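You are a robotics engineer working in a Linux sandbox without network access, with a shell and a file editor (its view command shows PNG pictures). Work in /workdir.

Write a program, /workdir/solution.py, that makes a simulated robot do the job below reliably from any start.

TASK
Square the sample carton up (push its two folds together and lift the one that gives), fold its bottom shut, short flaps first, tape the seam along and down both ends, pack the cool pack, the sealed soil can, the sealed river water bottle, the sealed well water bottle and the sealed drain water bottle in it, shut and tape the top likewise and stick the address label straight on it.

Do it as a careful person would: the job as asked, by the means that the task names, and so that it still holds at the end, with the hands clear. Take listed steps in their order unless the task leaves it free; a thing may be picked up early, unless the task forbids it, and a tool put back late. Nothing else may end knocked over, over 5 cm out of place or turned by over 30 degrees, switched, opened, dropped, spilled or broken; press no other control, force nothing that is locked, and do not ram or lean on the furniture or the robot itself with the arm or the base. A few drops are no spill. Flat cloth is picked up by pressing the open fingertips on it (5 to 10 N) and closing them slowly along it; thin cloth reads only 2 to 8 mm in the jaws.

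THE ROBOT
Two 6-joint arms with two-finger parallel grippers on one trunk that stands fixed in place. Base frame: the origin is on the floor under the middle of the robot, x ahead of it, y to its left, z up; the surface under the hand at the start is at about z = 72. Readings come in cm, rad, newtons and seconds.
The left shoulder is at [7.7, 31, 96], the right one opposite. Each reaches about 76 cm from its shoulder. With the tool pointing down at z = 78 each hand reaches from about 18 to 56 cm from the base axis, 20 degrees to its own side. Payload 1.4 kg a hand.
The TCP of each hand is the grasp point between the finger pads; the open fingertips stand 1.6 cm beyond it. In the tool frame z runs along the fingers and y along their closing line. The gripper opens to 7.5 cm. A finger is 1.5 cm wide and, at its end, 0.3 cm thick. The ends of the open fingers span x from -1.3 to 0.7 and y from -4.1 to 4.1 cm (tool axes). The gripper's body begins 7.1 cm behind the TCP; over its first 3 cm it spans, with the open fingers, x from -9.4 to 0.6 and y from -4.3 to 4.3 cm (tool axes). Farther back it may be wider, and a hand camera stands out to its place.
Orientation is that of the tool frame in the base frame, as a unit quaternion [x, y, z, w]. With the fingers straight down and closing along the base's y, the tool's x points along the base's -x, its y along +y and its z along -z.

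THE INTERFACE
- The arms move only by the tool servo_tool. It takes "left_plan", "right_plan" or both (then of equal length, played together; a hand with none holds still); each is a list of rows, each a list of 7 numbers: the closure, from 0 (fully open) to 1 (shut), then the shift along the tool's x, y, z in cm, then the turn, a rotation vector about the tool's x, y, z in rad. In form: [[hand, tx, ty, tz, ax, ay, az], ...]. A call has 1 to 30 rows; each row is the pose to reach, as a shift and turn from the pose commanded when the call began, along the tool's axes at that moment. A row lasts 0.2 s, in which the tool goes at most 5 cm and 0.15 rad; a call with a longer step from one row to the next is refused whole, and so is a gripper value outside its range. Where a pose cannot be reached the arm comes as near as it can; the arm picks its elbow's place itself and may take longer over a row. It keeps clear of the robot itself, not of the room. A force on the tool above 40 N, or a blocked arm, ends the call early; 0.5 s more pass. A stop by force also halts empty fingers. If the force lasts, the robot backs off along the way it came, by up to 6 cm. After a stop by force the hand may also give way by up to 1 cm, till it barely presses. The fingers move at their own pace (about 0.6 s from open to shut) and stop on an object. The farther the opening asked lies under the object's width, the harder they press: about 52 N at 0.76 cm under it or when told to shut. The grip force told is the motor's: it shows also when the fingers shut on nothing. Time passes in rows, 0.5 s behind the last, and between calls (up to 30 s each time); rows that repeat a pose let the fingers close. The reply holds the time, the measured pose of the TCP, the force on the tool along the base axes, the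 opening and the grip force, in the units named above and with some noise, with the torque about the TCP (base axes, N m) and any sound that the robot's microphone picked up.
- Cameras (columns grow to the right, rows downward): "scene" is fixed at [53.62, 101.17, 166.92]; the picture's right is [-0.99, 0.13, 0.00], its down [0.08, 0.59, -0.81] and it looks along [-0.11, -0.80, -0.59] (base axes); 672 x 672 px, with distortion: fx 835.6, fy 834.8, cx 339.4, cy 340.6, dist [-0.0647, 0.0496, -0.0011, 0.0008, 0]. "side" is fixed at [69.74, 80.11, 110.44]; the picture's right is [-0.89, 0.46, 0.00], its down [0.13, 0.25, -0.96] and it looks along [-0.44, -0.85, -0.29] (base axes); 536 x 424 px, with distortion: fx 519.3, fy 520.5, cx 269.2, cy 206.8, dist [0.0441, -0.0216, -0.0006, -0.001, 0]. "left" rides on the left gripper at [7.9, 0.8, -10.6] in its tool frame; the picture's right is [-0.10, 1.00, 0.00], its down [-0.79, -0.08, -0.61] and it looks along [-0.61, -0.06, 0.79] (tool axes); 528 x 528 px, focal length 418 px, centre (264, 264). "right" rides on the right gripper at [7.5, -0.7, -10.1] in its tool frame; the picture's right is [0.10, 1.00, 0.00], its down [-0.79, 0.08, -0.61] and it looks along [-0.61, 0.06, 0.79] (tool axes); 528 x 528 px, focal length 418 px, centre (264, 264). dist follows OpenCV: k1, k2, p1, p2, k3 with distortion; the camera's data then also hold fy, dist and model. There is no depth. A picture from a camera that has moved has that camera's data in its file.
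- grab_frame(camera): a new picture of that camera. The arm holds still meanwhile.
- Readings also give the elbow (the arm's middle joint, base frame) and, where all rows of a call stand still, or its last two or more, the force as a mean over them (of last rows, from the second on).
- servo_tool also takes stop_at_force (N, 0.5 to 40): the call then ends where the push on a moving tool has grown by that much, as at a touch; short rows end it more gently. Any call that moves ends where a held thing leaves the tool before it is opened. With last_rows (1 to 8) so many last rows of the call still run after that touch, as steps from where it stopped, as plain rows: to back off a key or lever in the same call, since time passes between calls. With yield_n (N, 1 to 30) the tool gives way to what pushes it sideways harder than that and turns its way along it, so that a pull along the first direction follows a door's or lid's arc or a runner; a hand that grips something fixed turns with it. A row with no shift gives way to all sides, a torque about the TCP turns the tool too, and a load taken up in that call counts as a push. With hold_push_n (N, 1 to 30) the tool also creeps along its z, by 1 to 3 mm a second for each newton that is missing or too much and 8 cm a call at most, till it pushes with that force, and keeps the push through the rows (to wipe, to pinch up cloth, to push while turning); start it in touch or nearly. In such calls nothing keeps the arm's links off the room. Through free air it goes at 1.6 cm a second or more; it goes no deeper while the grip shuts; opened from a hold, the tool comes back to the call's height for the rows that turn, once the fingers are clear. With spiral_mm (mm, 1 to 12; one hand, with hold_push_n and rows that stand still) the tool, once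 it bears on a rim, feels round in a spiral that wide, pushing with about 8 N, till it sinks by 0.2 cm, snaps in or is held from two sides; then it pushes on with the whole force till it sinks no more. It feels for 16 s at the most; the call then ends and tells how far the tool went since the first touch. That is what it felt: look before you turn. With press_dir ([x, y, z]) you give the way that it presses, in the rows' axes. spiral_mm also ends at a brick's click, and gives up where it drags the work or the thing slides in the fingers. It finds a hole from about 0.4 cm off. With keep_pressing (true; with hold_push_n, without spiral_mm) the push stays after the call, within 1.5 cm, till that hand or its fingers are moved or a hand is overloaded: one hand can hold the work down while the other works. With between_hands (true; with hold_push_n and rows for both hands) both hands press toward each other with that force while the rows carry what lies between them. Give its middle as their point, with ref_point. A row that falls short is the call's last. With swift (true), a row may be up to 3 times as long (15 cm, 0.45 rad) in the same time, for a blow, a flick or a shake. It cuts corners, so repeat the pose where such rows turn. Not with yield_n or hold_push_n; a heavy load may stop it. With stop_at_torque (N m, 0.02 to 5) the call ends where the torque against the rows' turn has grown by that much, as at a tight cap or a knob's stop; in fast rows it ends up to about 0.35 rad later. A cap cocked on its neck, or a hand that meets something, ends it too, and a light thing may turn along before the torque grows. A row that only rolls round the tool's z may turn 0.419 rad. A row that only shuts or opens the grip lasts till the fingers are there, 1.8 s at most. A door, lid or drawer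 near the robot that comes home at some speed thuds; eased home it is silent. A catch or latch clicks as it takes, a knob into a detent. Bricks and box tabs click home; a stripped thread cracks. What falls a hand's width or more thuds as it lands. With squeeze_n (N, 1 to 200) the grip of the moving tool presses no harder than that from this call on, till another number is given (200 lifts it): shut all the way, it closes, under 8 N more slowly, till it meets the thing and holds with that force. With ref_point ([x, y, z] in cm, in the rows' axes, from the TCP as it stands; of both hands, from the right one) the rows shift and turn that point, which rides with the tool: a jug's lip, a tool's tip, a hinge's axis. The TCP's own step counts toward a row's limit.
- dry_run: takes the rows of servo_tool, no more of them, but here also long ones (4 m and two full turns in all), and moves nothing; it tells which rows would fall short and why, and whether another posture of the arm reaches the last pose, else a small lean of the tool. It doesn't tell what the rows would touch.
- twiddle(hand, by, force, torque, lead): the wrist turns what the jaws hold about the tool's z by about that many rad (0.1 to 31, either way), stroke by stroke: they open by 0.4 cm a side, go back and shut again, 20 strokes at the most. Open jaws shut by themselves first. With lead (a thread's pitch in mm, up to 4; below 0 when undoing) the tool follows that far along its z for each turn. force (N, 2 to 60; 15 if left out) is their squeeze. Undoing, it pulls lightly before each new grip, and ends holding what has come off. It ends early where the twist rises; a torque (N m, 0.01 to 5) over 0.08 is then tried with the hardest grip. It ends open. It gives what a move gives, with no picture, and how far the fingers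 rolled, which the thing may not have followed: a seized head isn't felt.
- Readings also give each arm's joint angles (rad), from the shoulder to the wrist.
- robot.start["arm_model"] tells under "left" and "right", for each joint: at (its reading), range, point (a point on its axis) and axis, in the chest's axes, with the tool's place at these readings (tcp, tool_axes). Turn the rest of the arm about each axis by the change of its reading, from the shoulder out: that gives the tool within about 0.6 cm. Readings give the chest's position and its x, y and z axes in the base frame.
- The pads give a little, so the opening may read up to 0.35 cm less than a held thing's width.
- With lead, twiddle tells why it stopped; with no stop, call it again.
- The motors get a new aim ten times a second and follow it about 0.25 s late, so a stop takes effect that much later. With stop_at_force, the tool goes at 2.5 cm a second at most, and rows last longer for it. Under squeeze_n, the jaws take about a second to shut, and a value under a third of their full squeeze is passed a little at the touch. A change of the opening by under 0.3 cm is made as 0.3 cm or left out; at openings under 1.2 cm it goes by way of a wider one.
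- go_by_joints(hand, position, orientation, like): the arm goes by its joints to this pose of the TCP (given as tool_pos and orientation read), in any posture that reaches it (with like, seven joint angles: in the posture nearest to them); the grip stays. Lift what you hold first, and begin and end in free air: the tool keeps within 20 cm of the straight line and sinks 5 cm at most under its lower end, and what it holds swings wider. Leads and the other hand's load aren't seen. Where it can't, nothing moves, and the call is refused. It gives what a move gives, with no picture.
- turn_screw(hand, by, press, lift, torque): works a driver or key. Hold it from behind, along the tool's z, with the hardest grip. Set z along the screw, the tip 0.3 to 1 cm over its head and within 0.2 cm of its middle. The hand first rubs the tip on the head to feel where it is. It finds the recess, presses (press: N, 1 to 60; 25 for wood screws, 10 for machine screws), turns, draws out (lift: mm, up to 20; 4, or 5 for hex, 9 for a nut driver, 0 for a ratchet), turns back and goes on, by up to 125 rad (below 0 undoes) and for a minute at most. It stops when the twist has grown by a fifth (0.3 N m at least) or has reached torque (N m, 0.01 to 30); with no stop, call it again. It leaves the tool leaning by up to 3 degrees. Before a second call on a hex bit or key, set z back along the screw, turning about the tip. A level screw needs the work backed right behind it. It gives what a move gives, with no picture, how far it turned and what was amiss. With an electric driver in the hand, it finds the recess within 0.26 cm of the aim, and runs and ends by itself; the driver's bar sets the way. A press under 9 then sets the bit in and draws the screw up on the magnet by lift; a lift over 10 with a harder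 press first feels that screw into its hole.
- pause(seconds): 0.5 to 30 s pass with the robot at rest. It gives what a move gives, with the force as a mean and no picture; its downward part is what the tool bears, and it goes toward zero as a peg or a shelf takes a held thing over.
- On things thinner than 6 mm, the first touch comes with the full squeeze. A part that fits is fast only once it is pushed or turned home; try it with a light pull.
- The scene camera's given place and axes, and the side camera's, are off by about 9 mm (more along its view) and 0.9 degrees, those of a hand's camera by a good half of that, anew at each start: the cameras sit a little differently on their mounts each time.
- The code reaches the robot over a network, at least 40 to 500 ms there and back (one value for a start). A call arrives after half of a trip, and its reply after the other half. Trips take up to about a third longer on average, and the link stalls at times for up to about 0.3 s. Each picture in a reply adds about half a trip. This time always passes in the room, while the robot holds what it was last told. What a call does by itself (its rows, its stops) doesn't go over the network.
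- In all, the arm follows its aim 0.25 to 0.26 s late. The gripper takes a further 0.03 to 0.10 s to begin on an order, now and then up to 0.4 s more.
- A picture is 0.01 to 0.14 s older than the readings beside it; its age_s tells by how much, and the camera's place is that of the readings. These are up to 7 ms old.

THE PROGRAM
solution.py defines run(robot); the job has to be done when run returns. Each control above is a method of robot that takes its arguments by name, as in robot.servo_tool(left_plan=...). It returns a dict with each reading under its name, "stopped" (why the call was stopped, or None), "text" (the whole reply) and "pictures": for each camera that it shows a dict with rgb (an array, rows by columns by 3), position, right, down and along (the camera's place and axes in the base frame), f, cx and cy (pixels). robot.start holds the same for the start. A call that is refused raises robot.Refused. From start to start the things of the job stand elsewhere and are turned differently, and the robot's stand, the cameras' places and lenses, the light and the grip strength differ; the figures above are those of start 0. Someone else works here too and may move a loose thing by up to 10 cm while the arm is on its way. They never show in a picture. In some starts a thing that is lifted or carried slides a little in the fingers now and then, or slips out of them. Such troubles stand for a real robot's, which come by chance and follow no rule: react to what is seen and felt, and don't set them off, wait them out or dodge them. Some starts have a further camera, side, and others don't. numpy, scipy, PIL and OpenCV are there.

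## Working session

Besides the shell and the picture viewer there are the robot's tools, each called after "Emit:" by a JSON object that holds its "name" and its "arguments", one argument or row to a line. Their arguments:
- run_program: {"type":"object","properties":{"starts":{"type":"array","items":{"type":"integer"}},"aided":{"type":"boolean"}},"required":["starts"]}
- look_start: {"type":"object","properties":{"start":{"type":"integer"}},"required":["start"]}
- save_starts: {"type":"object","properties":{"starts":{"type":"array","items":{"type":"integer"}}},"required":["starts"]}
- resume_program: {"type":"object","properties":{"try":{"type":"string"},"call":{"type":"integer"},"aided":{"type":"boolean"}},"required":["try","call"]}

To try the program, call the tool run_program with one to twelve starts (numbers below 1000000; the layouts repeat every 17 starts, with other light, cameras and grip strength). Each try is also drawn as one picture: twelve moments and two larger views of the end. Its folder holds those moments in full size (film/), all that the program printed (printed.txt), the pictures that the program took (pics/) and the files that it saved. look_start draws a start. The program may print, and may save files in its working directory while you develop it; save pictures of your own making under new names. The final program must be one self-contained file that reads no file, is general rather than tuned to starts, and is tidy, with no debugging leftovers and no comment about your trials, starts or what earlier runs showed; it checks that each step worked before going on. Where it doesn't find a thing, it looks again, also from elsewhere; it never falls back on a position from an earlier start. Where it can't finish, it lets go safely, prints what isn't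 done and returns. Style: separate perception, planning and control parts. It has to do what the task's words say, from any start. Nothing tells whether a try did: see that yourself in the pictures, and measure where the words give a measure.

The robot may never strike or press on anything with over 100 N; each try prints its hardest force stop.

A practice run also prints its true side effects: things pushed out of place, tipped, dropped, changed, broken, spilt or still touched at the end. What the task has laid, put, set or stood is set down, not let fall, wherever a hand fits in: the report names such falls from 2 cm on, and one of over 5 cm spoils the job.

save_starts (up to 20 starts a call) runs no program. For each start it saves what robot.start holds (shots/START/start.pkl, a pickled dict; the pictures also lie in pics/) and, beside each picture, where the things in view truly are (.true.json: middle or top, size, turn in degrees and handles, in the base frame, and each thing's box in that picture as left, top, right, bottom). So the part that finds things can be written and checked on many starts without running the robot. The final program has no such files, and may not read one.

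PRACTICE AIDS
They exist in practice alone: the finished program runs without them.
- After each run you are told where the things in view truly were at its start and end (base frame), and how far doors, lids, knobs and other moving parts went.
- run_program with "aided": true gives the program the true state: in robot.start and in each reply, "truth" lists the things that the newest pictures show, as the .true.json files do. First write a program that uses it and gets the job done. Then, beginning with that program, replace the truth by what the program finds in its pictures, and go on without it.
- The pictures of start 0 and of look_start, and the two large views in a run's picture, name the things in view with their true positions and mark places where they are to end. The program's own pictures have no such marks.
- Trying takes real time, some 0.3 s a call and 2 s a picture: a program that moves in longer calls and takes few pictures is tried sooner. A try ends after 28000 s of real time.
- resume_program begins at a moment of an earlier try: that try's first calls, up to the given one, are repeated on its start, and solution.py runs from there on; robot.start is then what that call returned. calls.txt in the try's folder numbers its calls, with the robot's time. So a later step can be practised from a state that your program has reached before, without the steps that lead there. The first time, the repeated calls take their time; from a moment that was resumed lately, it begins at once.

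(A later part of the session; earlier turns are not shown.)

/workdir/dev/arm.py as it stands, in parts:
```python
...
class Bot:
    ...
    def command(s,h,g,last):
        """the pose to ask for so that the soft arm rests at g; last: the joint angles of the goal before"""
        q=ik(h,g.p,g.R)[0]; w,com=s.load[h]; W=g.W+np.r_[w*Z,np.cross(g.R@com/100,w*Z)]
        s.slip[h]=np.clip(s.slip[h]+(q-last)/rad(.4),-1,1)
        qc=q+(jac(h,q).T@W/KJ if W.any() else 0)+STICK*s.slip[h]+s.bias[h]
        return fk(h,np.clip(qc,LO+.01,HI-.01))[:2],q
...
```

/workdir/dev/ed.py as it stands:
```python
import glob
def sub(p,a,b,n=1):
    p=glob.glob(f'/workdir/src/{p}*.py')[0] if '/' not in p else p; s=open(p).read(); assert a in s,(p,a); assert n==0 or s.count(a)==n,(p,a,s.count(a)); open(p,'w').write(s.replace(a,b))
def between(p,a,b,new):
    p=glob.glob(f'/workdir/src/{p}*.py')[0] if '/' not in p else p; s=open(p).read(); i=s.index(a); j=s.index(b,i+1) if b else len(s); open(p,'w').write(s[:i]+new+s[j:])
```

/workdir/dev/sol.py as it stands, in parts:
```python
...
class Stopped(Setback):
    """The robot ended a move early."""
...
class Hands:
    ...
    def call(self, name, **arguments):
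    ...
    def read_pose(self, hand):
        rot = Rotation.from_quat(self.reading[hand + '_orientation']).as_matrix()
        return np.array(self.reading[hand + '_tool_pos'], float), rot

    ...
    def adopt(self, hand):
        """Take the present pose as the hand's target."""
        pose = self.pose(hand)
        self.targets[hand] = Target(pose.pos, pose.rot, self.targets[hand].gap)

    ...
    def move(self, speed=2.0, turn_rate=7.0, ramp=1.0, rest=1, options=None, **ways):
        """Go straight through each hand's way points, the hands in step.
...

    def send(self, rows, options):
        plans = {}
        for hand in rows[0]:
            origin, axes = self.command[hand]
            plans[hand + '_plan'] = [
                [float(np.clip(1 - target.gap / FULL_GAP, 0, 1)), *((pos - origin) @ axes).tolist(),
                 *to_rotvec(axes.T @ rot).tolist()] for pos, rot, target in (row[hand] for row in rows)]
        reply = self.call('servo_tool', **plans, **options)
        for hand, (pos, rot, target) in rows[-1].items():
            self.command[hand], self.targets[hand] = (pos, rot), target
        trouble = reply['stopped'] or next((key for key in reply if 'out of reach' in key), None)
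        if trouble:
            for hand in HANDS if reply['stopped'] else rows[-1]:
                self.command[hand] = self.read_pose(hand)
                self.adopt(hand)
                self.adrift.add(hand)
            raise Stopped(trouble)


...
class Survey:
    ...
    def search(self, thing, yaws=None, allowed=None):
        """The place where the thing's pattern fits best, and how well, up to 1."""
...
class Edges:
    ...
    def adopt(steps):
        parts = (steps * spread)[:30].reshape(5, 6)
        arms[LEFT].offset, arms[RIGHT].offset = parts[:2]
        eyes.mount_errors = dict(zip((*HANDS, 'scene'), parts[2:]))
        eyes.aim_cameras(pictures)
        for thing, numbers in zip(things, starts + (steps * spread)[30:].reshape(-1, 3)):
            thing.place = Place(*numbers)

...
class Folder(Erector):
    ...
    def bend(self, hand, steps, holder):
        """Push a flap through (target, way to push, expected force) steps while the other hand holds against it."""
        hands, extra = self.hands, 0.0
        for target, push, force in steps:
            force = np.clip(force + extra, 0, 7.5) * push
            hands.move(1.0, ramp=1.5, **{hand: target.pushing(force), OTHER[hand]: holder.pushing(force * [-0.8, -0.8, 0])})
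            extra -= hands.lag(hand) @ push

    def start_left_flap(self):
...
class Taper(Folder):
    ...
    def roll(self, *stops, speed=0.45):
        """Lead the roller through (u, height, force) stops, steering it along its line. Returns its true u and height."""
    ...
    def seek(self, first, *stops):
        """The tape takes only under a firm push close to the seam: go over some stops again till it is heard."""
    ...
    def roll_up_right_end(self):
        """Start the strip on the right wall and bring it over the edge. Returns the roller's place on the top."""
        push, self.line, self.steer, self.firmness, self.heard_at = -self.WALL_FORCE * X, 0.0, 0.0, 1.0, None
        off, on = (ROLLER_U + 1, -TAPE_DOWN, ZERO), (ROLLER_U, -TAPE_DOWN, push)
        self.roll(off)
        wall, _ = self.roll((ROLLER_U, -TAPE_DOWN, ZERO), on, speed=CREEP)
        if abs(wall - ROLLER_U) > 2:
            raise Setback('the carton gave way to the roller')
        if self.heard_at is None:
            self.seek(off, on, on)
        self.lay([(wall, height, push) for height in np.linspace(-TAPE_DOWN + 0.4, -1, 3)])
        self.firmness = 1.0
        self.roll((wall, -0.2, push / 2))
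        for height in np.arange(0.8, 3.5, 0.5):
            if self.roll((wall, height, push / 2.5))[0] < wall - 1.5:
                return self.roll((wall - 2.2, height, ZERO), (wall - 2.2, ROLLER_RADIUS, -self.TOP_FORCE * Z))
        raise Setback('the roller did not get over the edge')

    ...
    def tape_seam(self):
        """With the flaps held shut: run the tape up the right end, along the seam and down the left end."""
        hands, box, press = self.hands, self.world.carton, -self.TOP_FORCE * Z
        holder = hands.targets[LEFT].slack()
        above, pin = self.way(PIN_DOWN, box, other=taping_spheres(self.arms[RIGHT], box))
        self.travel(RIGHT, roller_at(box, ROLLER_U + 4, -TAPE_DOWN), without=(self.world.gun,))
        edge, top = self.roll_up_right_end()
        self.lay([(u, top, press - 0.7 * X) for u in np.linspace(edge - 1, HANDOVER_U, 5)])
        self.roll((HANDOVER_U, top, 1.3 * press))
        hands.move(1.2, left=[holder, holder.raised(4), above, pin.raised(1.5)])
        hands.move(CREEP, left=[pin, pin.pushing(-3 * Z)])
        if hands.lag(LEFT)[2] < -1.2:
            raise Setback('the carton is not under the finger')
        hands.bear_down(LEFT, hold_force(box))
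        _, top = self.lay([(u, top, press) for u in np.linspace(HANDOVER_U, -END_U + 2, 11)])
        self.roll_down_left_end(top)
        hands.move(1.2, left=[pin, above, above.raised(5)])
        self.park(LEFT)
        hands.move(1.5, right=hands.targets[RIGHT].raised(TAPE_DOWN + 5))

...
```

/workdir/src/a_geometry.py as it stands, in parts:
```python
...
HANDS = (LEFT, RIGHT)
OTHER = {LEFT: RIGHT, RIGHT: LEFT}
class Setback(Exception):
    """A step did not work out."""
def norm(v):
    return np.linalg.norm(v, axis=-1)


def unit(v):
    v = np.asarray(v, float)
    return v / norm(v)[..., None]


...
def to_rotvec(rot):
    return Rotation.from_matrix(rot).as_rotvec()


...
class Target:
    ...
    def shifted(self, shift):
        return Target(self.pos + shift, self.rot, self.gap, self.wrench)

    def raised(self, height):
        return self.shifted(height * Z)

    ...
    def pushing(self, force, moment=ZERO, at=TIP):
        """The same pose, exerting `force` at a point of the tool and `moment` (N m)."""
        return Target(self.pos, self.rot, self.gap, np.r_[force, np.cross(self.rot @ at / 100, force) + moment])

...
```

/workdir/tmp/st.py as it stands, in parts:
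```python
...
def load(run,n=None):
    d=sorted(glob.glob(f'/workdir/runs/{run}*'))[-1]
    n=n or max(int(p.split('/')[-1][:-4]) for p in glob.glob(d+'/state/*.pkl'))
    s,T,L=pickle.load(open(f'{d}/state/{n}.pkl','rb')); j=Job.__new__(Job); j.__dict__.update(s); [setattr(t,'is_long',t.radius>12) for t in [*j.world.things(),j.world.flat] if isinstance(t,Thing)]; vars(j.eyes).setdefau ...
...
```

```bash
cd /workdir; python3 - <<'EOF'
import re,glob,numpy as np
for f in sorted(glob.glob('runs/1[34][0-9]_start*/log.txt')):
    L=open(f).read().split('\n'); out=[]
    i=0;prev=''
    for i,l in enumerate(L):
        if not l.startswith('#'): continue
        if ' roll:' in l and ' roll:' not in prev:
            R=[x for x in L[i:i+40] if x.startswith('#')]; n=next((k for k,x in enumerate(R) if 'rip' in x or ' roll:' not in x),None)
            g=lambda x:re.search(r'roller (\S+)',x).group(1) if 'roller' in x else '-'
            bx=next(x for x in L[i::-1] if x.startswith('   box'))
            e=np.array(re.search(r'err \[(.*?)\]',bx).group(1).split(),float); b=np.array(re.search(r'\[(.*?)\]',bx).group(1).split(),float)
            out.append(f"{n}{'' if 'rip' in R[n] else 'X'}({g(R[1])} y{b[2]:.0f} s{b[3]-e[3]:.0f} {b[5]-e[5]:.0f},{b[7]-e[7]:.0f})")
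        prev=l
    if out: print(f[5:-8],*out)
EOF
grep -nE "grasp_gun|take_gun|find tape|descend" runs/141_start77/log.txt | sed -n '/#2[0-9][0-9]\|#3[0-9][0-9]\|find tape/p' | cut -c1-150 | head -40; dev/show roller_at HELD_ROLLER; grep -nE "^(ROLLER|END_|TAPE_|CUT_|HELD_|GUN_|HANDOVER)" src/*.py | cut -c1-200
```

```text
130_start30 1(13.2,-0.0,-4.9 y-58 s90 90,90) 2(2.9,-0.3,0.6 y-58 s90 90,90)
131_start30 1(12.7,0.1,-4.9 y-64 s90 90,90) 1(2.8,-0.4,0.6 y-64 s90 90,90)
132_start36 1(13.3,0.0,-4.7 y-58 s88 90,90) 2(2.8,-0.2,1.0 y-58 s88 90,90) 1(13.1,0.2,-4.8 y-60 s90 90,90) 2(2.7,-0.2,1.0 y-60 s90 90,90)
132_start37 6(12.9,-0.2,-4.9 y-57 s87 90,90) 1(2.7,-1.3,1.4 y-57 s87 90,90) 1(13.0,-0.1,-5.0 y-56 s90 89,90) 1(2.7,-0.2,1.2 y-56 s90 89,90)
132_start38 1(13.4,0.0,-4.8 y-55 s88 90,90) 2(2.9,-0.3,1.0 y-55 s88 90,90)
132_start43 1(12.9,0.0,-5.0 y-56 s90 90,90) 1(2.8,-0.0,1.2 y-56 s90 90,90) 1(12.8,-0.1,-5.2 y-62 s90 90,90) 1(3.0,-0.2,1.1 y-62 s90 90,90)
132_start48 1(12.8,-0.1,-5.1 y-56 s89 90,90) 1(2.9,-0.3,1.2 y-56 s89 90,90) 1(12.9,-0.0,-5.0 y-60 s90 90,90) 1(2.8,-0.2,1.2 y-60 s90 90,90)
132_start51 1(13.4,-0.0,-4.8 y-52 s88 90,90) 2(2.9,-0.2,1.0 y-52 s88 90,90) 1(13.1,-0.1,-4.8 y-62 s90 90,90) 2(2.8,-0.3,1.1 y-62 s90 90,90)
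136_start55 1(13.2,0.0,-4.8 y-57 s88 90,90) 1(2.9,-0.2,0.8 y-57 s88 90,90) 1(13.1,0.1,-4.8 y-59 s90 89,90) 2(2.9,-0.2,1.0 y-59 s90 89,90)
136_start57 1(12.8,0.1,-4.8 y-57 s89 90,90) 2(2.8,-0.2,0.7 y-57 s89 90,90) 1(12.8,0.1,-4.9 y-62 s90 90,90) 2(2.8,-0.3,0.5 y-62 s90 90,90)
136_start58 1(13.6,-0.0,-4.6 y-58 s88 89,90) 2(2.9,-0.3,0.3 y-58 s88 89,90)
136_start62 14X(13.4,0.1,-4.8 y-53 s89 90,90) 14X(13.2,-0.0,-5.1 y-47 s88 90,90) 14X(13.3,-0.1,-5.0 y-46 s88 90,90) 14X(13.0,0.0,-4.9 y-41 s88 90,90)
136_start64 1(12.9,0.0,-4.9 y-55 s87 90,90) 1(3.1,-0.1,0.2 y-55 s87 90,90)
136_start65 14X(13.1,0.1,-5.0 y-54 s89 90,90) 1(13.1,-0.2,-5.0 y-51 s88 90,90) 0(3.0,-0.3,1.4 y-51 s88 90,90) 1(13.1,-0.1,-4.9 y-62 s90 90,90) 2(2.9,-0.2,1.4 y-62 s90 90,90)
136_start66 1(12.9,0.0,-5.1 y-57 s89 90,90) 1(2.9,-0.3,0.9 y-57 s89 90,90)
136_start67 1(12.9,0.0,-4.8 y-59 s88 90,90) 1(2.9,-0.1,0.6 y-59 s88 90,90) 1(13.0,0.0,-4.9 y-58 s90 90,90) 2(2.9,-0.2,1.1 y-58 s90 90,90)
136_start69 1(12.7,0.1,-4.6 y-64 s89 88,90) 3(2.8,-0.3,0.5 y-64 s89 88,90) 1(12.6,-0.1,-5.0 y-62 s90 90,90) 1(2.7,-0.2,0.7 y-62 s90 90,90)
140_start62 3(13.5,0.2,-4.8 y-53 s89 90,90)
141_start68 1(12.8,0.0,-5.1 y-55 s89 90,90) 1(3.0,-0.2,0.8 y-55 s89 90,90) 1(12.8,0.0,-5.2 y-61 s90 90,90) 1(2.9,-0.2,0.6 y-61 s90 90,90)
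141_start70 1(13.2,-0.0,-4.4 y-59 s88 90,90) 2(2.9,-0.3,0.3 y-59 s88 90,90) 1(13.2,-0.0,-4.8 y-60 s90 90,90) 2(2.8,-0.2,0.4 y-60 s90 90,90)
141_start71 1(12.8,-0.2,-4.8 y-57 s87 90,90) 1(3.0,-0.2,1.2 y-57 s87 90,90) 1(12.7,-0.2,-4.9 y-56 s90 90,90) 1(3.0,-0.1,0.9 y-56 s90 90,90)
141_start73 1(12.8,0.1,-4.9 y-55 s90 90,90) 1(3.0,-0.3,0.5 y-55 s90 90,90) 1(12.8,-0.1,-5.0 y-62 s91 90,90) 1(2.8,-0.3,1.0 y-62 s91 90,90)
141_start75 1(13.7,0.0,-4.6 y-55 s88 89,90) 2(3.3,-0.1,0.5 y-55 s88 89,90)
141_start76 1(12.7,-0.1,-4.9 y-56 s89 90,90) 1(2.8,-0.3,1.0 y-56 s89 90,90) 1(12.6,-0.0,-5.0 y-58 s90 90,90) 1(2.8,-0.4,1.0 y-58 s90 90,90)
141_start77 17X(12.5,-0.1,-5.3 y-54 s88 90,90) 17X(12.6,-0.1,-5.0 y-50 s88 90,90) 1(12.7,-0.1,-5.2 y-47 s89 90,90) 1(12.9,-0.0,-4.9 y-46 s89 90,90) 1(2.8,-0.1,1.3 y-46 s89 90,90) 1(12.7,-0.2,-5.1 y-61 s90 89,90) 1(2.8,-0.2,1.2 y-61 s90 89,90)
141_start79 1(13.1,0.1,-4.8 y-56 s89 90,90) 2(2.9,-0.4,0.9 y-56 s89 90,90)
141_start80 1(13.2,0.1,-4.8 y-56 s89 90,90) 1(12.9,-0.1,-5.1 y-56 s89 90,90) 1(2.8,-0.3,0.6 y-56 s89 90,90) 1(13.0,-0.0,-4.9 y-62 s90 90,90) 2(2.7,-0.1,0.6 y-62 s90 90,90)
141_start81 1(12.9,-0.1,-4.9 y-57 s89 90,90) 1(2.9,-0.3,0.7 y-57 s89 90,90) 1(13.0,-0.0,-4.9 y-61 s91 90,90) 2(3.0,-0.2,0.7 y-61 s91 90,90)
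141_start83 1(12.6,0.2,-4.7 y-57 s89 90,90) 1(2.6,-0.2,0.4 y-57 s89 90,90)
28:   find tape gun [ 48.7 -33.2  10.5] err [-0.5 -0.6  0.5] [0.9, 0.62]
37:   find tape gun [ 48.6 -41.9  41.9] err [-0.7 -0.4  0.9] [0.91, 0.6]
221:   find tape gun [ 48.5 -41.8  41.1] err [-0.8 -0.3  0.1] [0.94, 0.61]
231:#218 grasp_gun:3081 R 46,-46,79 e-0.3,-0.1,-0.3 a0 g4.4 
232:#221 descend:802 R 46,-47,74 e-0.2,-0.2,0.0 a0 g4.4 
233:#222 descend:804 R 46,-47,73 e-0.2,-0.2,0.1 a0 g4.4 
234:#223 grasp_gun:3085 R 46,-47,73 e-0.2,-0.2,-0.0 a0 g2.2 
235:#224 take_gun:3137 R 46,-47,86 e-0.3,-0.0,-0.5 a1 g2.2 | roller 29.0,2.7,-3.1 
280:   find tape gun [ 49.3 -42.5  39.5] err [-0.8 -0.9 -0.5] [0.88, 0.51]
293:#284 grasp_gun:3081 R 47,-47,79 e-0.3,-0.0,0.1 a0 g4.4 
294:#287 descend:802 R 47,-47,74 e-0.2,-0.1,0.1 a0 g4.4 
295:#288 descend:804 R 47,-47,73 e-0.3,-0.1,-0.0 a0 g4.4 
296:#289 grasp_gun:3085 R 47,-47,73 e-0.3,-0.1,-0.1 a0 g2.2 
297:#290 take_gun:3137 R 47,-47,86 e-0.2,-0.1,-0.7 a1 g2.2 | roller 31.3,1.3,-3.3 
342:   find tape gun [ 50.1 -42.   39.5] err [-0.7 -0.2  0.5] [0.92, 0.6]
352:#346 grasp_gun:3081 R 44,-31,95 e-0.4,0.5,0.6 a4 g4.4 
353:#347 grasp_gun:3081 R 48,-46,79 e0.1,-0.1,0.1 a0 g4.4 
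354:#350 descend:802 R 47,-47,74 e-0.1,0.1,0.0 a0 g4.4 
355:#351 descend:804 R 47,-47,73 e-0.1,0.0,-0.0 a0 g4.4 
356:#352 grasp_gun:3085 R 47,-47,73 e-0.1,0.0,-0.0 a0 g2.2 
357:#353 take_gun:3137 R 47,-47,86 e-0.1,0.1,-0.7 a1 g2.2 | roller 33.2,-0.3,-3.2 
409:   find tape gun [ 50.  -42.8  38.6] err [-0.8 -0.6  0.6] [0.9, 0.53]
796:   find tape gun [ 50.2 -43.1  38.7] err [-0.8 -0.7  0.7] [0.9, 0.53]
924:   find tape gun [ 51.6 -42.7  36.8] err [-0.5 -0.8 -0.2] [0.76, 0.43]
934:   find tape gun [ 48.6 -33.7  13.9] err [-0.6 -0.3 -0.1] [0.88, 0.58]
# f_motions.py
def roller_at(box, u, height, force=ZERO, lean=None):
    """The hand when the roller's middle is here, over the seam; the handle leans the way it goes."""
    if lean is None:
        lean = np.interp(u, (-9, HANDOVER_U), (np.interp(height, (-TAPE_DOWN, -1), (END_LEAN, EDGE_LEAN)), START_LEAN))
    axes = box.place.rot @ np.array([sin(lean) * X - cos(lean) * Z, cos(lean) * X + sin(lean) * Z, -Y]).T
    target = Target.tip(box.place.at(u, 0, box.top + height), axes @ GUN_GRIP.rot, 0, HELD_ROLLER)
    return target.pushing(box.place.rot @ force, at=HELD_ROLLER)
src/b_things.py:159:GUN_MID = 2.9                                                       # height of the lying gun's middle plane
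src/b_things.py:160:ROLLER, ROLL = np.array([14.15, -5.05, 0.0]), np.array([3.3, 0.9, 0.0])
src/b_things.py:161:ROLLER_RADIUS = 1.2
src/b_things.py:162:GUN_SPHERES = np.array(
src/f_motions.py:257:GUN_GRIP = Target([-5.2, -1.7, -0.6], aim(0, 75, 180), 4.4)         # in the gun's frame
src/f_motions.py:269:GUN_HOLDS = [hold for dip, rolls in ((90, (0,)), (75, (0, 180)), (60, (0,))) for head in (0, 180) for roll in rolls
src/f_motions.py:273:TAPE_DOWN = 4.7
src/f_motions.py:275:END_U = HALF_LENGTH + BOARD / 2
src/f_motions.py:276:ROLLER_U = END_U + ROLLER_RADIUS
src/f_motions.py:277:HANDOVER_U = 3.5                         # from here on the tape holds the flaps
src/f_motions.py:284:HELD_ROLLER = in_hand(GUN_GRIP, ROLLER)
src/f_motions.py:285:HELD_GUN = Load(4.0, in_hand(GUN_GRIP, 2.5 * X), np.c_[in_hand(GUN_GRIP, GUN_SPHERES[:, :3]), GUN_SPHERES[:, 3]])
src/f_motions.py:316:TAPE_SEAM = Motion(RIGHT, tape_seam)
```

```bash
cd /workdir; grep -n "checkpoint" runs/141_start77/log.txt | head -12; cat > tmp/k9.py <<'EOF'
from st import *
j,T=load('141_start77')
for k,x in T.items():
    if 'tape' in k: print(k,x)
EOF
cd tmp; python3 k9.py; cd ..; sed -n 155,185p src/b_things.py; sed -n 255,320p src/f_motions.py
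```

```text
26:== checkpoint 43 1 find everything on the table  cpu=20 t=116
41:== checkpoint 59 2 make room  cpu=88 t=197
89:== checkpoint 108 3 square the carton up  cpu=4 t=314
105:== checkpoint 121 4 stand it up  cpu=2 t=349
177:== checkpoint 171 5 fold the short bottom flaps  cpu=3 t=459
219:== checkpoint 201 6 fold the long bottom flaps  cpu=1 t=538
494:== checkpoint 497 7 tape the bottom  cpu=16 t=1306
526:== checkpoint 527 8 turn the box over  cpu=2 t=1386
702:== checkpoint 716 9 pack the samples  cpu=18 t=1844
754:== checkpoint 752 10 fold the short top flaps  cpu=1 t=1919
794:== checkpoint 782 11 fold the long top flaps  cpu=1 t=2000
881:== checkpoint 875 12 tape the top  cpu=3 t=2240
tape gun {'name': 'red tape gun', 'centre': [49.2, -33.4, 74.9], 'size': [30.7, 12.5, 5.8], 'yaw': 14.0, 'tilt': 0, 'foot_top_z': [72.0, 77.8], 'handles': [[40.6, -37.3, 74.9]]}
    outlines = [([cuboid((-3.8, 3.8), (-5.7, 5.7), (LABEL_HEIGHT,))], {PALE, BLUE, AZURE}, DULL | {TABLE})]
    return Thing('address label', pattern, outlines, [((-6, 6), (-3.3, 8.5), (0, 7.5), 0)], 360)


GUN_MID = 2.9                                                       # height of the lying gun's middle plane
ROLLER, ROLL = np.array([14.15, -5.05, 0.0]), np.array([3.3, 0.9, 0.0])
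ROLLER_RADIUS = 1.2
GUN_SPHERES = np.array(
    [[u, -1.7, 0, 1.9] for u in (-14, -11, -8, -5)]
    + [[*(ROLL + 3.2 * heading(angle) + side * Z), 2.3] for angle in range(0, 360, 45) for side in (-1, 1)]
    + [[u, v, side, 1.5] for u, v in (ROLLER[:2], (12.8, -3.2), (10.5, -3)) for side in (-1.6, 1.6)])


def make_gun():
    """The tape gun on its side; u runs from the handle to the head."""
    pattern = [(ring(*ROLL[:2], (1.5, 3.0), 5.3), {RED}), (ring(*ROLL[:2], (4.5, 4.7), 5.3), {CARD}),
               (patch((-14, -4.5), (-1.7, -1.7), 4.2, 1.0), {RED}), (ring(*ROLLER[:2], (0.5,), 5.0), DULL),
               (np.vstack([ring(*ROLLER[:2], (2.6,), 4.0)[[0, 6, 7]], ring(*ROLL[:2], (7.0,), 4.0)[1:4]]), {TABLE, PALE})]
    outlines = [([drum(*ROLL[:2], 3.75, (5.3,))], {RED}, {CARD}),
                ([cuboid((-15.2, -3.5), (-2.7, -0.7), (1.5, 4.3))], {RED}, {TABLE}),
                ([drum(*ROLL[:2], 5.35, (0.5, 5.3))], {CARD}, {TABLE}),
                ([drum(*ROLLER[:2], ROLLER_RADIUS, (0.4, 5.4))], DULL, {TABLE, PALE})]
    blocks = [((-15.4, -2), (-2.8, -0.6), (0, 4.5), 0), ((3.3, 3.3), (0.9, 0.9), (0, 5.8), 5.35),
              ((8, 15.4), (-6.3, -1.5), (0, 5.6), 0)]
    return Thing('tape gun', pattern, outlines, blocks, 360)


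HALF_LENGTH, HALF_WIDTH, BOARD = 11.7, 8.18, 0.36                   # of the walls' middle planes
FLAP, LONG_HINGE, SHORT_HINGE = 8.05, 5.07, 4.7                     # hinges: from the walls' middle
FLAT_ENDS, FLAT_SIDE = (-11.55, 27.6), LONG_HINGE + FLAP

# Taping, from the right end to the left.

GUN_GRIP = Target([-5.2, -1.7, -0.6], aim(0, 75, 180), 4.4)         # in the gun's frame
HANDLE_WIDTH, BLADE_WAY = 2.2, 137


def handle_hold(rot):
    """A hold on the handle, as near to the roll as the fingers' heels allow; none if they don't."""
    holds = [Target(GUN_GRIP.pos - back * X, rot, GUN_GRIP.gap) for back in range(9)]
    roll = Solid.post(*ROLL[:2], 5.35, -GUN_MID, GUN_MID)
    return [hold for hold in holds if clearance(hand_spheres(hold.pos, rot, hold.gap), HAND[:, 3], [roll]) > 0.8][:1]


# Holds for sliding the gun on the table: by the handle, or by the roller with the blade between the fingers.
GUN_HOLDS = [hold for dip, rolls in ((90, (0,)), (75, (0, 180)), (60, (0,))) for head in (0, 180) for roll in rolls
             for hold in handle_hold(aim(head, dip, roll))] + [
    Target.tip(ROLLER + beyond * heading(BLADE_WAY) - below * Z, aim(BLADE_WAY, dip, 180), 2 * ROLLER_RADIUS + 2.2)
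    for dip, beyond, below in ((108, 1.0, 0.9), (100, 1.4, 0.5), (94, 1.6, 0.3), (88, 1.7, 0.2))]
TAPE_DOWN = 4.7
START_LEAN, EDGE_LEAN, END_LEAN, CUT_LEAN = 10, 78, 54, 34
END_U = HALF_LENGTH + BOARD / 2
ROLLER_U = END_U + ROLLER_RADIUS
HANDOVER_U = 3.5                         # from here on the tape holds the flaps


def in_hand(grip, points):
    return (points - grip.pos) @ grip.rot


HELD_ROLLER = in_hand(GUN_GRIP, ROLLER)
HELD_GUN = Load(4.0, in_hand(GUN_GRIP, 2.5 * X), np.c_[in_hand(GUN_GRIP, GUN_SPHERES[:, :3]), GUN_SPHERES[:, 3]])


def on_gun(place, hold):
    return Target(place.world(hold.pos + GUN_MID * Z), place.rot @ hold.rot, hold.gap)


def roller_at(box, u, height, force=ZERO, lean=None):
    """The hand when the roller's middle is here, over the seam; the handle leans the way it goes."""
    if lean is None:
        lean = np.interp(u, (-9, HANDOVER_U), (np.interp(height, (-TAPE_DOWN, -1), (END_LEAN, EDGE_LEAN)), START_LEAN))
    axes = box.place.rot @ np.array([sin(lean) * X - cos(lean) * Z, cos(lean) * X + sin(lean) * Z, -Y]).T
    target = Target.tip(box.place.at(u, 0, box.top + height), axes @ GUN_GRIP.rot, 0, HELD_ROLLER)
    return target.pushing(box.place.rot @ force, at=HELD_ROLLER)


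def tape_seam(box):
    return [roller_at(box, *stop) for stop in (
        (ROLLER_U + 3, -TAPE_DOWN), (ROLLER_U, 4), (HANDOVER_U, 1), (-2, 1), (-7, 1), (-ROLLER_U, 1),
        (-ROLLER_U, -2), (-ROLLER_U, -TAPE_DOWN), (-ROLLER_U - 1, -TAPE_DOWN, ZERO, CUT_LEAN))]


def taping_spheres(arm, box):
    """The right arm and the gun on their way beyond the handover."""
    return swept_by(arm, [target.opened(HANDLE_WIDTH) for target in tape_seam(box)[2:]], HELD_GUN.spheres)


def pin_down(box, u, head, dip, roll):
    return [Target.tip(box.place.at(u, 5.8, box.top + height), box.place.aim(head, dip, roll), 0) for height in (4, 0)]


TAPE_SEAM = Motion(RIGHT, tape_seam)
PIN_DOWN = Motion(LEFT, pin_down, (-4.5, -6, -7.5), (-50, -35, -20), (35, 26), (-40, 0, -80))

# Turning over. The box is taken between a fingertip on each end wall, beside its centre of mass, and swings onto
# its far wall. From there it is raised by a flap.
```

```bash
cd /workdir; grep -h -E "out of reach|would meet" runs/1[2-4]*/log.txt | grep -v Setback | sed -E 's/.*STOP//' | cut -c1-330 | sort | uniq | head -12; grep -n -B3 -A12 "would meet" runs/141_start80/log.txt | tail -42 | cut -c1-220
```

```text
 left hand out of reach, approached as far as the arm can left hand out of reach, approached as far as the arm can: row 1 (row 1: the arm can't take that pose from this
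 left hand out of reach, approached as far as the arm can left hand out of reach, approached as far as the arm can: row 1 (row 1: the arm would meet the robot's body; s
 left hand out of reach, approached as far as the arm can left hand out of reach, approached as far as the arm can: row 19 (row 19: the arm would meet the other arm; sh
 left hand out of reach, approached as far as the arm can left hand out of reach, approached as far as the arm can: row 23 (row 23: the arm would meet the robot's body;
 left hand out of reach, approached as far as the arm can left hand out of reach, approached as far as the arm can: row 4 (row 4: the arm would meet the other arm; shor
 left hand out of reach, approached as far as the arm can left hand out of reach, approached as far as the arm can: row 5 (row 5: the arm would meet the other arm; shor
 right hand out of reach, approached as far as the arm can right hand out of reach, approached as far as the arm can: row 1 (row 1: the arm would meet the other arm; sho
 right hand out of reach, approached as far as the arm can right hand out of reach, approached as far as the arm can: row 1 (row 1: the arm would meet the robot's body; 
 right hand out of reach, approached as far as the arm can right hand out of reach, approached as far as the arm can: row 19 (row 19: the arm would meet the robot's body
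 right hand out of reach, approached as far as the arm can right hand out of reach, approached as far as the arm can: row 2 (row 2: the arm would meet the robot's body; 
 right hand out of reach, approached as far as the arm can right hand out of reach, approached as far as the arm can: row 3 (row 3: the arm would meet the other arm; sho
-25 0 a pose is out of reach
337-#335 roll:3162 R 46,-15,110 e0.1,-0.1,-0.1 a1 g2.2 F-0,1,-8 | roller 5.1,0.0,0.4  heard: rip
338-#336 roll:3162 R 45,-14,110 e0.1,0.0,-0.1 a1 g2.2 F-0,1,-8 | roller 3.6,0.0,0.4  heard: rip
339-#337 roll:3162 R 45,-14,110 e0.1,-0.0,-0.0 a1 g2.2 F0,0,-10 | roller 3.5,0.0,0.4 
340:#338 tape_seam:3242 L 43,-4,92 e-5.2,-4.5,1.0 a42 g5.6 STOP left hand out of reach, approached as far as the arm can left hand out of reach, approached as far as the arm can: row 19 (row 19: the arm would meet the ot
341-Setback while trying to tape the bottom: left hand out of reach, approached as far as the arm can
342-#340 let_go:3477 L 38,-8,93 e0.1,-0.0,0.2 a1 g0.0 | R 45,-14,110 e0.1,0.0,-0.1 a1 g2.2 | roller 3.4,0.0,0.3 
343-#341 withdraw:2442 R 45,-14,110 e0.1,0.0,-0.1 a1 g2.2 | roller 3.4,0.0,0.3 
344-#342 withdraw:2442 R 45,-14,116 e0.2,0.1,0.1 a0 g2.2 | roller 3.4,0.3,6.6 
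345-#343 withdraw:2442 R 45,-14,122 e0.3,0.2,0.2 a1 g2.2 | roller 3.5,0.5,12.6  heard: snap
346-#344 withdraw:2434 L 38,-8,93 e0.1,0.0,0.1 a1 g1.6 
347-#345 withdraw:2442 L 36,-6,97 e0.0,0.1,0.8 a1 g1.6 
348-#346 withdraw:2442 L 36,-6,103 e-0.2,0.4,1.3 a2 g1.6 
349-#347 park:2418 L 37,51,111 e-1.0,0.8,0.1 a2 g1.6 
350-#348 anchor left [-0.6  0.1  0. ] None 
351-#349 lay_gun:3151 R 28,-52,93 e-0.2,0.1,-0.1 a1 g2.2 | roller 14.4,-18.5,-1.1 
352-#350 lay_gun:3151 R 18,-48,86 e-0.4,0.3,-0.3 a1 g2.2 | roller 14.1,-20.0,-2.7 
--
916-#950 descend:802 R 28,-37,74 e-0.3,-0.0,-0.1 a0 g4.4 
917-#951 descend:804 R 28,-37,73 e-0.3,0.0,-0.2 a0 g4.4 
918-#952 grasp_gun:3085 R 28,-37,73 e-0.2,-0.0,-0.2 a0 g2.2 
919:#953 shift_gun:3100 R 11,-45,73 e6.7,1.1,-0.0 a25 g2.2 STOP right hand out of reach, approached as far as the arm can right hand out of reach, approached as far as the arm can: row 19 (row 19: the arm would meet the 
920-Setback while trying to put the tape gun back: right hand out of reach, approached as far as the arm can
921:#955 let_go:3477 L 37,51,111 e-0.1,0.2,0.4 a1 g1.0 | R 18,-44,73 e0.0,0.0,0.0 a0 g2.2 STOP right hand out of reach, approached as far as the arm can right hand out of reach, approached as far as the arm can: row 1 (r
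922:#956 withdraw:2434 R 18,-44,73 e-0.1,-0.1,0.0 a0 g3.8 STOP right hand out of reach, approached as far as the arm can right hand out of reach, approached as far as the arm can: row 1 (row 1: the arm would meet the rob
923-#957 withdraw:2434 L 37,51,111 e-0.3,0.2,0.3 a0 g2.6 
924-#958 park:2418 R 37,-51,111 e0.2,0.1,-0.4 a1 g3.8 
925-#959 anchor right [0.2 0.4 0. ] None 
926-#961 look_at:2469 R 42,-21,104 e-0.1,0.0,-0.1 a0 g7.5 
927-   box  [ 42.2 -12.8 -61.5  90.6  84.9  84.6  92.5  82.7] err [-1.3 -1.2 -1.5  0.5 -5.1 -5.6  2.5 -7.1] (np.float64(0.8704156479217604), 2)
928-#965 look_at:2469 R 24,-31,92 e-0.2,0.2,-0.1 a1 g7.5 
929-   find tape gun [ 21.3 -33.  451.3] err [-2.3 -0.2 -1.7] [0.92, 0.59]
930-MOVED tape gun [ -2.   -7.3 -11.3] 
931-#968 look_at:2469 R 19,-29,92 e-0.1,0.1,-0.2 a0 g7.5 
932-   find tape gun [ 21.5 -33.  451.5] err [-2.1 -0.2 -1.5] [0.89, 0.81]
933-#970 grasp_gun:3081 R 25,-20,81 e-0.1,-0.1,-0.1 a0 g4.6 
934-#973 descend:802 R 25,-20,76 e-0.1,-0.3,-0.0 a0 g4.6 
```

```bash
cd /workdir/dev; python3 - <<'EOF'
from ed import *
sub('n_','holder.raised(4), above','holder.raised(4).shifted(-5 * box.place.u), above')
sub('n_','''        if self.heard_at is None:
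            self.seek(off, on, on)
        self.lay([(wall, height, push) for height in np.linspace(-TAPE_DOWN + 0.4, -1, 3)])
''','''        rising = [(wall, height, push) for height in (-TAPE_DOWN + 0.4, -2.8)]
        self.roll(*rising)
        if self.heard_at is None:
            self.seek(off, on, *rising)
        self.roll((wall, -1, push))
''')
between('c_','    def send(self, rows, options):',None,'''    def plans(self, rows):
        """The rows as the robot takes them: shifts and turns from each hand's present command."""
        plans = {}
        for hand in rows[0]:
            origin, axes = self.command[hand]
            plans[hand + '_plan'] = [
                [float(np.clip(1 - target.gap / FULL_GAP, 0, 1)), *((pos - origin) @ axes).tolist(),
                 *to_rotvec(axes.T @ rot).tolist()] for pos, rot, target in (row[hand] for row in rows)]
        return plans

    def note(self, row):
        for hand, (pos, rot, target) in row.items():
            self.command[hand], self.targets[hand] = (pos, rot), target

    def send(self, rows, options):
        start = {hand: (*self.command[hand], self.targets[hand]) for hand in rows[0]}
        reply = self.call('servo_tool', **self.plans(rows), **options)
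        short = re.search(r'out of reach.*?row (\\d+)', reply['text'])
        played = [start] + rows[:int(short[1]) if short else None]
        self.note(played[-1])
        if short and not reply['stopped']:                          # back to the last pose that was in reach
            reply = self.call('servo_tool', **self.plans(played[-2:-1]))
            self.note(played[-2])
            self.adrift.update(start)
        if reply['stopped']:                                        # the robot now holds the poses that it has got to
            for hand in HANDS:
                self.command[hand] = self.read_pose(hand)
                self.adopt(hand)
            self.adrift.update(HANDS)
        if short or reply['stopped']:
            raise Stopped(reply['stopped'] or 'the arm cannot go there')
''')
sub('m_','''        hands, extra = self.hands, 0.0
        for target, push, force in steps:
            force = np.clip(force + extra, 0, 7.5) * push
            hands.move(1.0, ramp=1.5, **{hand: target.pushing(force), OTHER[hand]: holder.pushing(force * [-0.8, -0.8, 0])})
            extra -= hands.lag(hand) @ push
''','''        hands, extra, lift = self.hands, 0.0, 0.0
        for target, push, force in steps:
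            outward = unit(Z - push[2] * push)                      # along the flap; the fingertips must not slide down
            force = np.clip(force + extra, 0, 7.5) * push + np.clip(lift, 0, 2) * outward
            hands.move(1.0, ramp=1.5, **{hand: target.pushing(force),
                                         OTHER[hand]: holder.pushing(force * [-0.8, -0.8, 0])})
            extra, lift = extra - hands.lag(hand) @ push, lift - hands.lag(hand) @ outward
            if norm(hands.lag(hand)) > 3.6:
                raise Setback('the fingers have slid off a short flap')
''')
EOF
head -30 ../src/a_geometry.py; ./show Arm; ./show in_fork; grep -n "def on_flap" -A12 ../src/b_things.py; grep -n "hands.relax\|def relax" -r ../src
```

```text
"""Erect, tape, pack, close and label the sample carton with two soft arms.

The program has five parts: geometry, models (robot and things), control, perception and planning,
followed by the job itself. Lengths are in cm and forces in N. Joint angles are in rad, all other
angles in degrees.
"""
import itertools
import math
from contextlib import suppress
from functools import partial

import cv2
import numpy as np
from scipy.optimize import least_squares
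from scipy.sparse import csr_matrix
from scipy.sparse.csgraph import dijkstra
from scipy.spatial.transform import Rotation

# =====================================================================================================
# Geometry
# =====================================================================================================

X, Y, Z = np.eye(3)
ZERO = np.zeros(3)
TABLE_Z = 72.0
LEFT, RIGHT = 'left', 'right'
HANDS = (LEFT, RIGHT)
OTHER = {LEFT: RIGHT, RIGHT: LEFT}


# b_robot.py
class Arm:
    """Kinematics of one arm. Methods take single postures or arrays of them."""
    def __init__(self, side):
        self.sign = -1 if side == LEFT else 1
        self.base = np.array([6.0, -30.0 * self.sign, 96.0])
        self.offset = np.zeros(6)            # true joint angles less their readings
    def chain(self, q):
        """Points on the six joint axes, the axes, the forearm's axes and the tool's."""
        yaw = spin(2, self.sign * q[..., 0])
        shoulder = self.base + 2 * yaw[..., 0]
        elbow = shoulder + UPPER_ARM * (yaw @ spin(1, q[..., 1]))[..., 2]
        forearm = yaw @ spin(1, q[..., 1] + q[..., 2] - math.pi / 2)
        knuckle = elbow + forearm @ FOREARM
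        link = forearm @ spin(1, q[..., 3])
        wrist = knuckle + WRIST * link[..., 0]
        tool = (link @ spin(2, self.sign * (math.pi / 2 - q[..., 4])) @ spin(0, self.sign * q[..., 5])
                @ spin(1, math.pi / 2))
        points = np.stack([self.base + 0 * wrist, shoulder, elbow, knuckle, wrist, wrist], -2)
        axes = np.stack([self.sign * yaw[..., 2], yaw[..., 1], yaw[..., 1], yaw[..., 1],
                         -self.sign * link[..., 2], self.sign * tool[..., 2]], -2)
        return points, axes, forearm, tool
    def pose(self, q):
        points, _, _, tool = self.chain(q)
        return points[..., 5, :] + tool @ TCP, tool
    def solve(self, pos, rot):
        """Joint angles for a pose, and how far (rad) they keep from the arm's limits."""
        d = pos - rot @ TCP - self.base
        yaw = np.arctan2(d[..., 1], d[..., 0])
        out = heading(np.degrees(yaw))
        x, y, z = (np.broadcast_to(rot[..., i], d.shape) for i in range(3))
        sideways = np.arcsin(np.clip((z * np.cross(Z, out)).sum(-1), -1, 1))
        dip = np.arctan2(-z[..., 2], (z * out).sum(-1))
        radial = np.hypot(d[..., 0], d[..., 1]) - 2 - WRIST * np.cos(dip)
        rise = d[..., 2] + WRIST * np.sin(dip)
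        span, length = np.hypot(radial, rise), norm(FOREARM)
        bend = np.arccos(np.clip((span ** 2 - UPPER_ARM ** 2 - length ** 2) / (2 * UPPER_ARM * length), -1, 1))
        lift = np.arctan2(radial, rise) - np.arctan2(length * np.sin(bend), UPPER_ARM + length * np.cos(bend))
        elbow = bend + math.atan2(FOREARM[2], FOREARM[0])
        up = out * np.sin(dip)[..., None] + Z * np.cos(dip)[..., None]
        roll = np.arctan2((y * up).sum(-1), -(x * up).sum(-1))
        pitch = wrap(dip - lift - elbow + math.pi / 2, 2 * math.pi)
        q = np.stack([self.sign * yaw, lift, elbow, pitch, math.pi / 2 - self.sign * sideways,
                      self.sign * roll], -1)
        return q, np.minimum(self.leeway(q), np.minimum(UPPER_ARM + length - span, norm(d[..., :2]) - 6) / 10)
    def within_reach(self, target):
        """The target, tilted about its fingertips as little as it takes for the arm to get there."""
        if self.solve(target.pos, target.rot)[1] > 0:
            return target
        rots = from_rotvec(TILTS) @ target.rot
        leeway = self.solve(target.point() - rots @ TIP, rots)[1]
        return Target.tip(target.point(), rots[(10 * np.minimum(leeway, 0.02) - norm(TILTS)).argmax()], target.gap)
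    def leeway(self, q):
        reading = q - self.offset
        return np.minimum(reading - JOINT_LOW, JOINT_HIGH - reading).min(-1)
    def torques(self, q, wrench):
        """Joint torques (N m) that exert a wrench at the TCP."""
        points, axes, _, tool = self.chain(q)
        lever = ((points[..., 5, :] + tool @ TCP)[..., None, :] - points) / 100
        return (axes * (np.cross(lever, wrench[..., None, :3]) + wrench[..., None, 3:])).sum(-1)
    def weight_torques(self, q):
        """Joint torques (N m) that bear the arm's own weight."""
        points, axes, _, tool = self.chain(q)
        shoulder, elbow, knuckle, wrist = (points[..., i, :] for i in range(1, 5))
        links = ((12.0, (shoulder + elbow) / 2, 2), (8.5, (elbow + knuckle) / 2, 3),
                 (4.5, (knuckle + wrist) / 2, 4), (9.0, wrist + 5 * tool[..., 2], 6))
        return sum(weight * (axes * np.cross(centre[..., None, :] - points, Z / 100)).sum(-1)
                   * (np.arange(6) < bearers) for weight, centre, bearers in links)
    def bending(self, q, wrench, drag):
        """True joint angles less their readings, in this posture and under this wrench."""
        torques = self.weight_torques(q) + self.torques(q, wrench)
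        return self.offset - FLEX * torques - PLAY * np.tanh(torques / 0.12 + drag * [3, 0, 0, 0, 0, 0])
    def spheres(self, q, gap=0.0):
        """Centres of the spheres that cover the hand and the arm; RADII has their sizes."""
        points, axes, forearm, tool = self.chain(q)
        shoulder, elbow, knuckle, wrist = (points[..., i, :] for i in range(1, 5))
        up, crook = -self.sign * axes[..., 4, :], elbow + FOREARM[2] * forearm[..., 2]
        links = ([wrist + 3.5 * up, wrist + 6.5 * up, (wrist + knuckle) / 2 + 2 * up]
                 + [knuckle + (crook - knuckle) * t for t in np.arange(6) / 5]
                 + [elbow + (shoulder - elbow) * t for t in np.arange(5) / 5])
        return np.concatenate([hand_spheres(wrist + tool @ TCP, tool, gap), np.stack(links, -2)], -2)
# f_motions.py
def in_fork(box, angle):
    """The left hand's outer finger on its short flap, whose edge stays between the fingers, and the way to push."""
    point, push = box.on_flap(LEFT_END, angle, 6.1, 0.5, 0.2)
    gap, tilt = np.interp(angle, (10, 22, 34, 46), (0, 2.5, 3.5, 3.8)), np.interp(angle, (22, 70), (0, 15))
    return Target.tip(point, turn(box.place.v, -tilt) @ box.place.aim(90, 55), gap, finger(1, gap)), push
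268:    def on_flap(self, side, angle, radius, along=0.0, proud=0.0):
269-        """A point on an upper flap at this angle, and the way that folds the flap further."""
270-        out = heading(self.place.yaw + side)
271-        half, hinge = (HALF_WIDTH, LONG_HINGE) if side % 180 else (HALF_LENGTH, SHORT_HINGE)
272-        push = -cos(angle) * out - sin(angle) * Z
273-        return (self.place.at(0, 0, self.middle + hinge) + half * out + along * np.cross(Z, out)
274-                + radius * (cos(angle) * Z - sin(angle) * out) - proud * push), push
275-
276-
../src/p_label.py:51:        hands.relax(LEFT)
../src/z_job.py:44:            hands.relax(*HANDS)
../src/c_control.py:148:    def relax(self, *hands):
```

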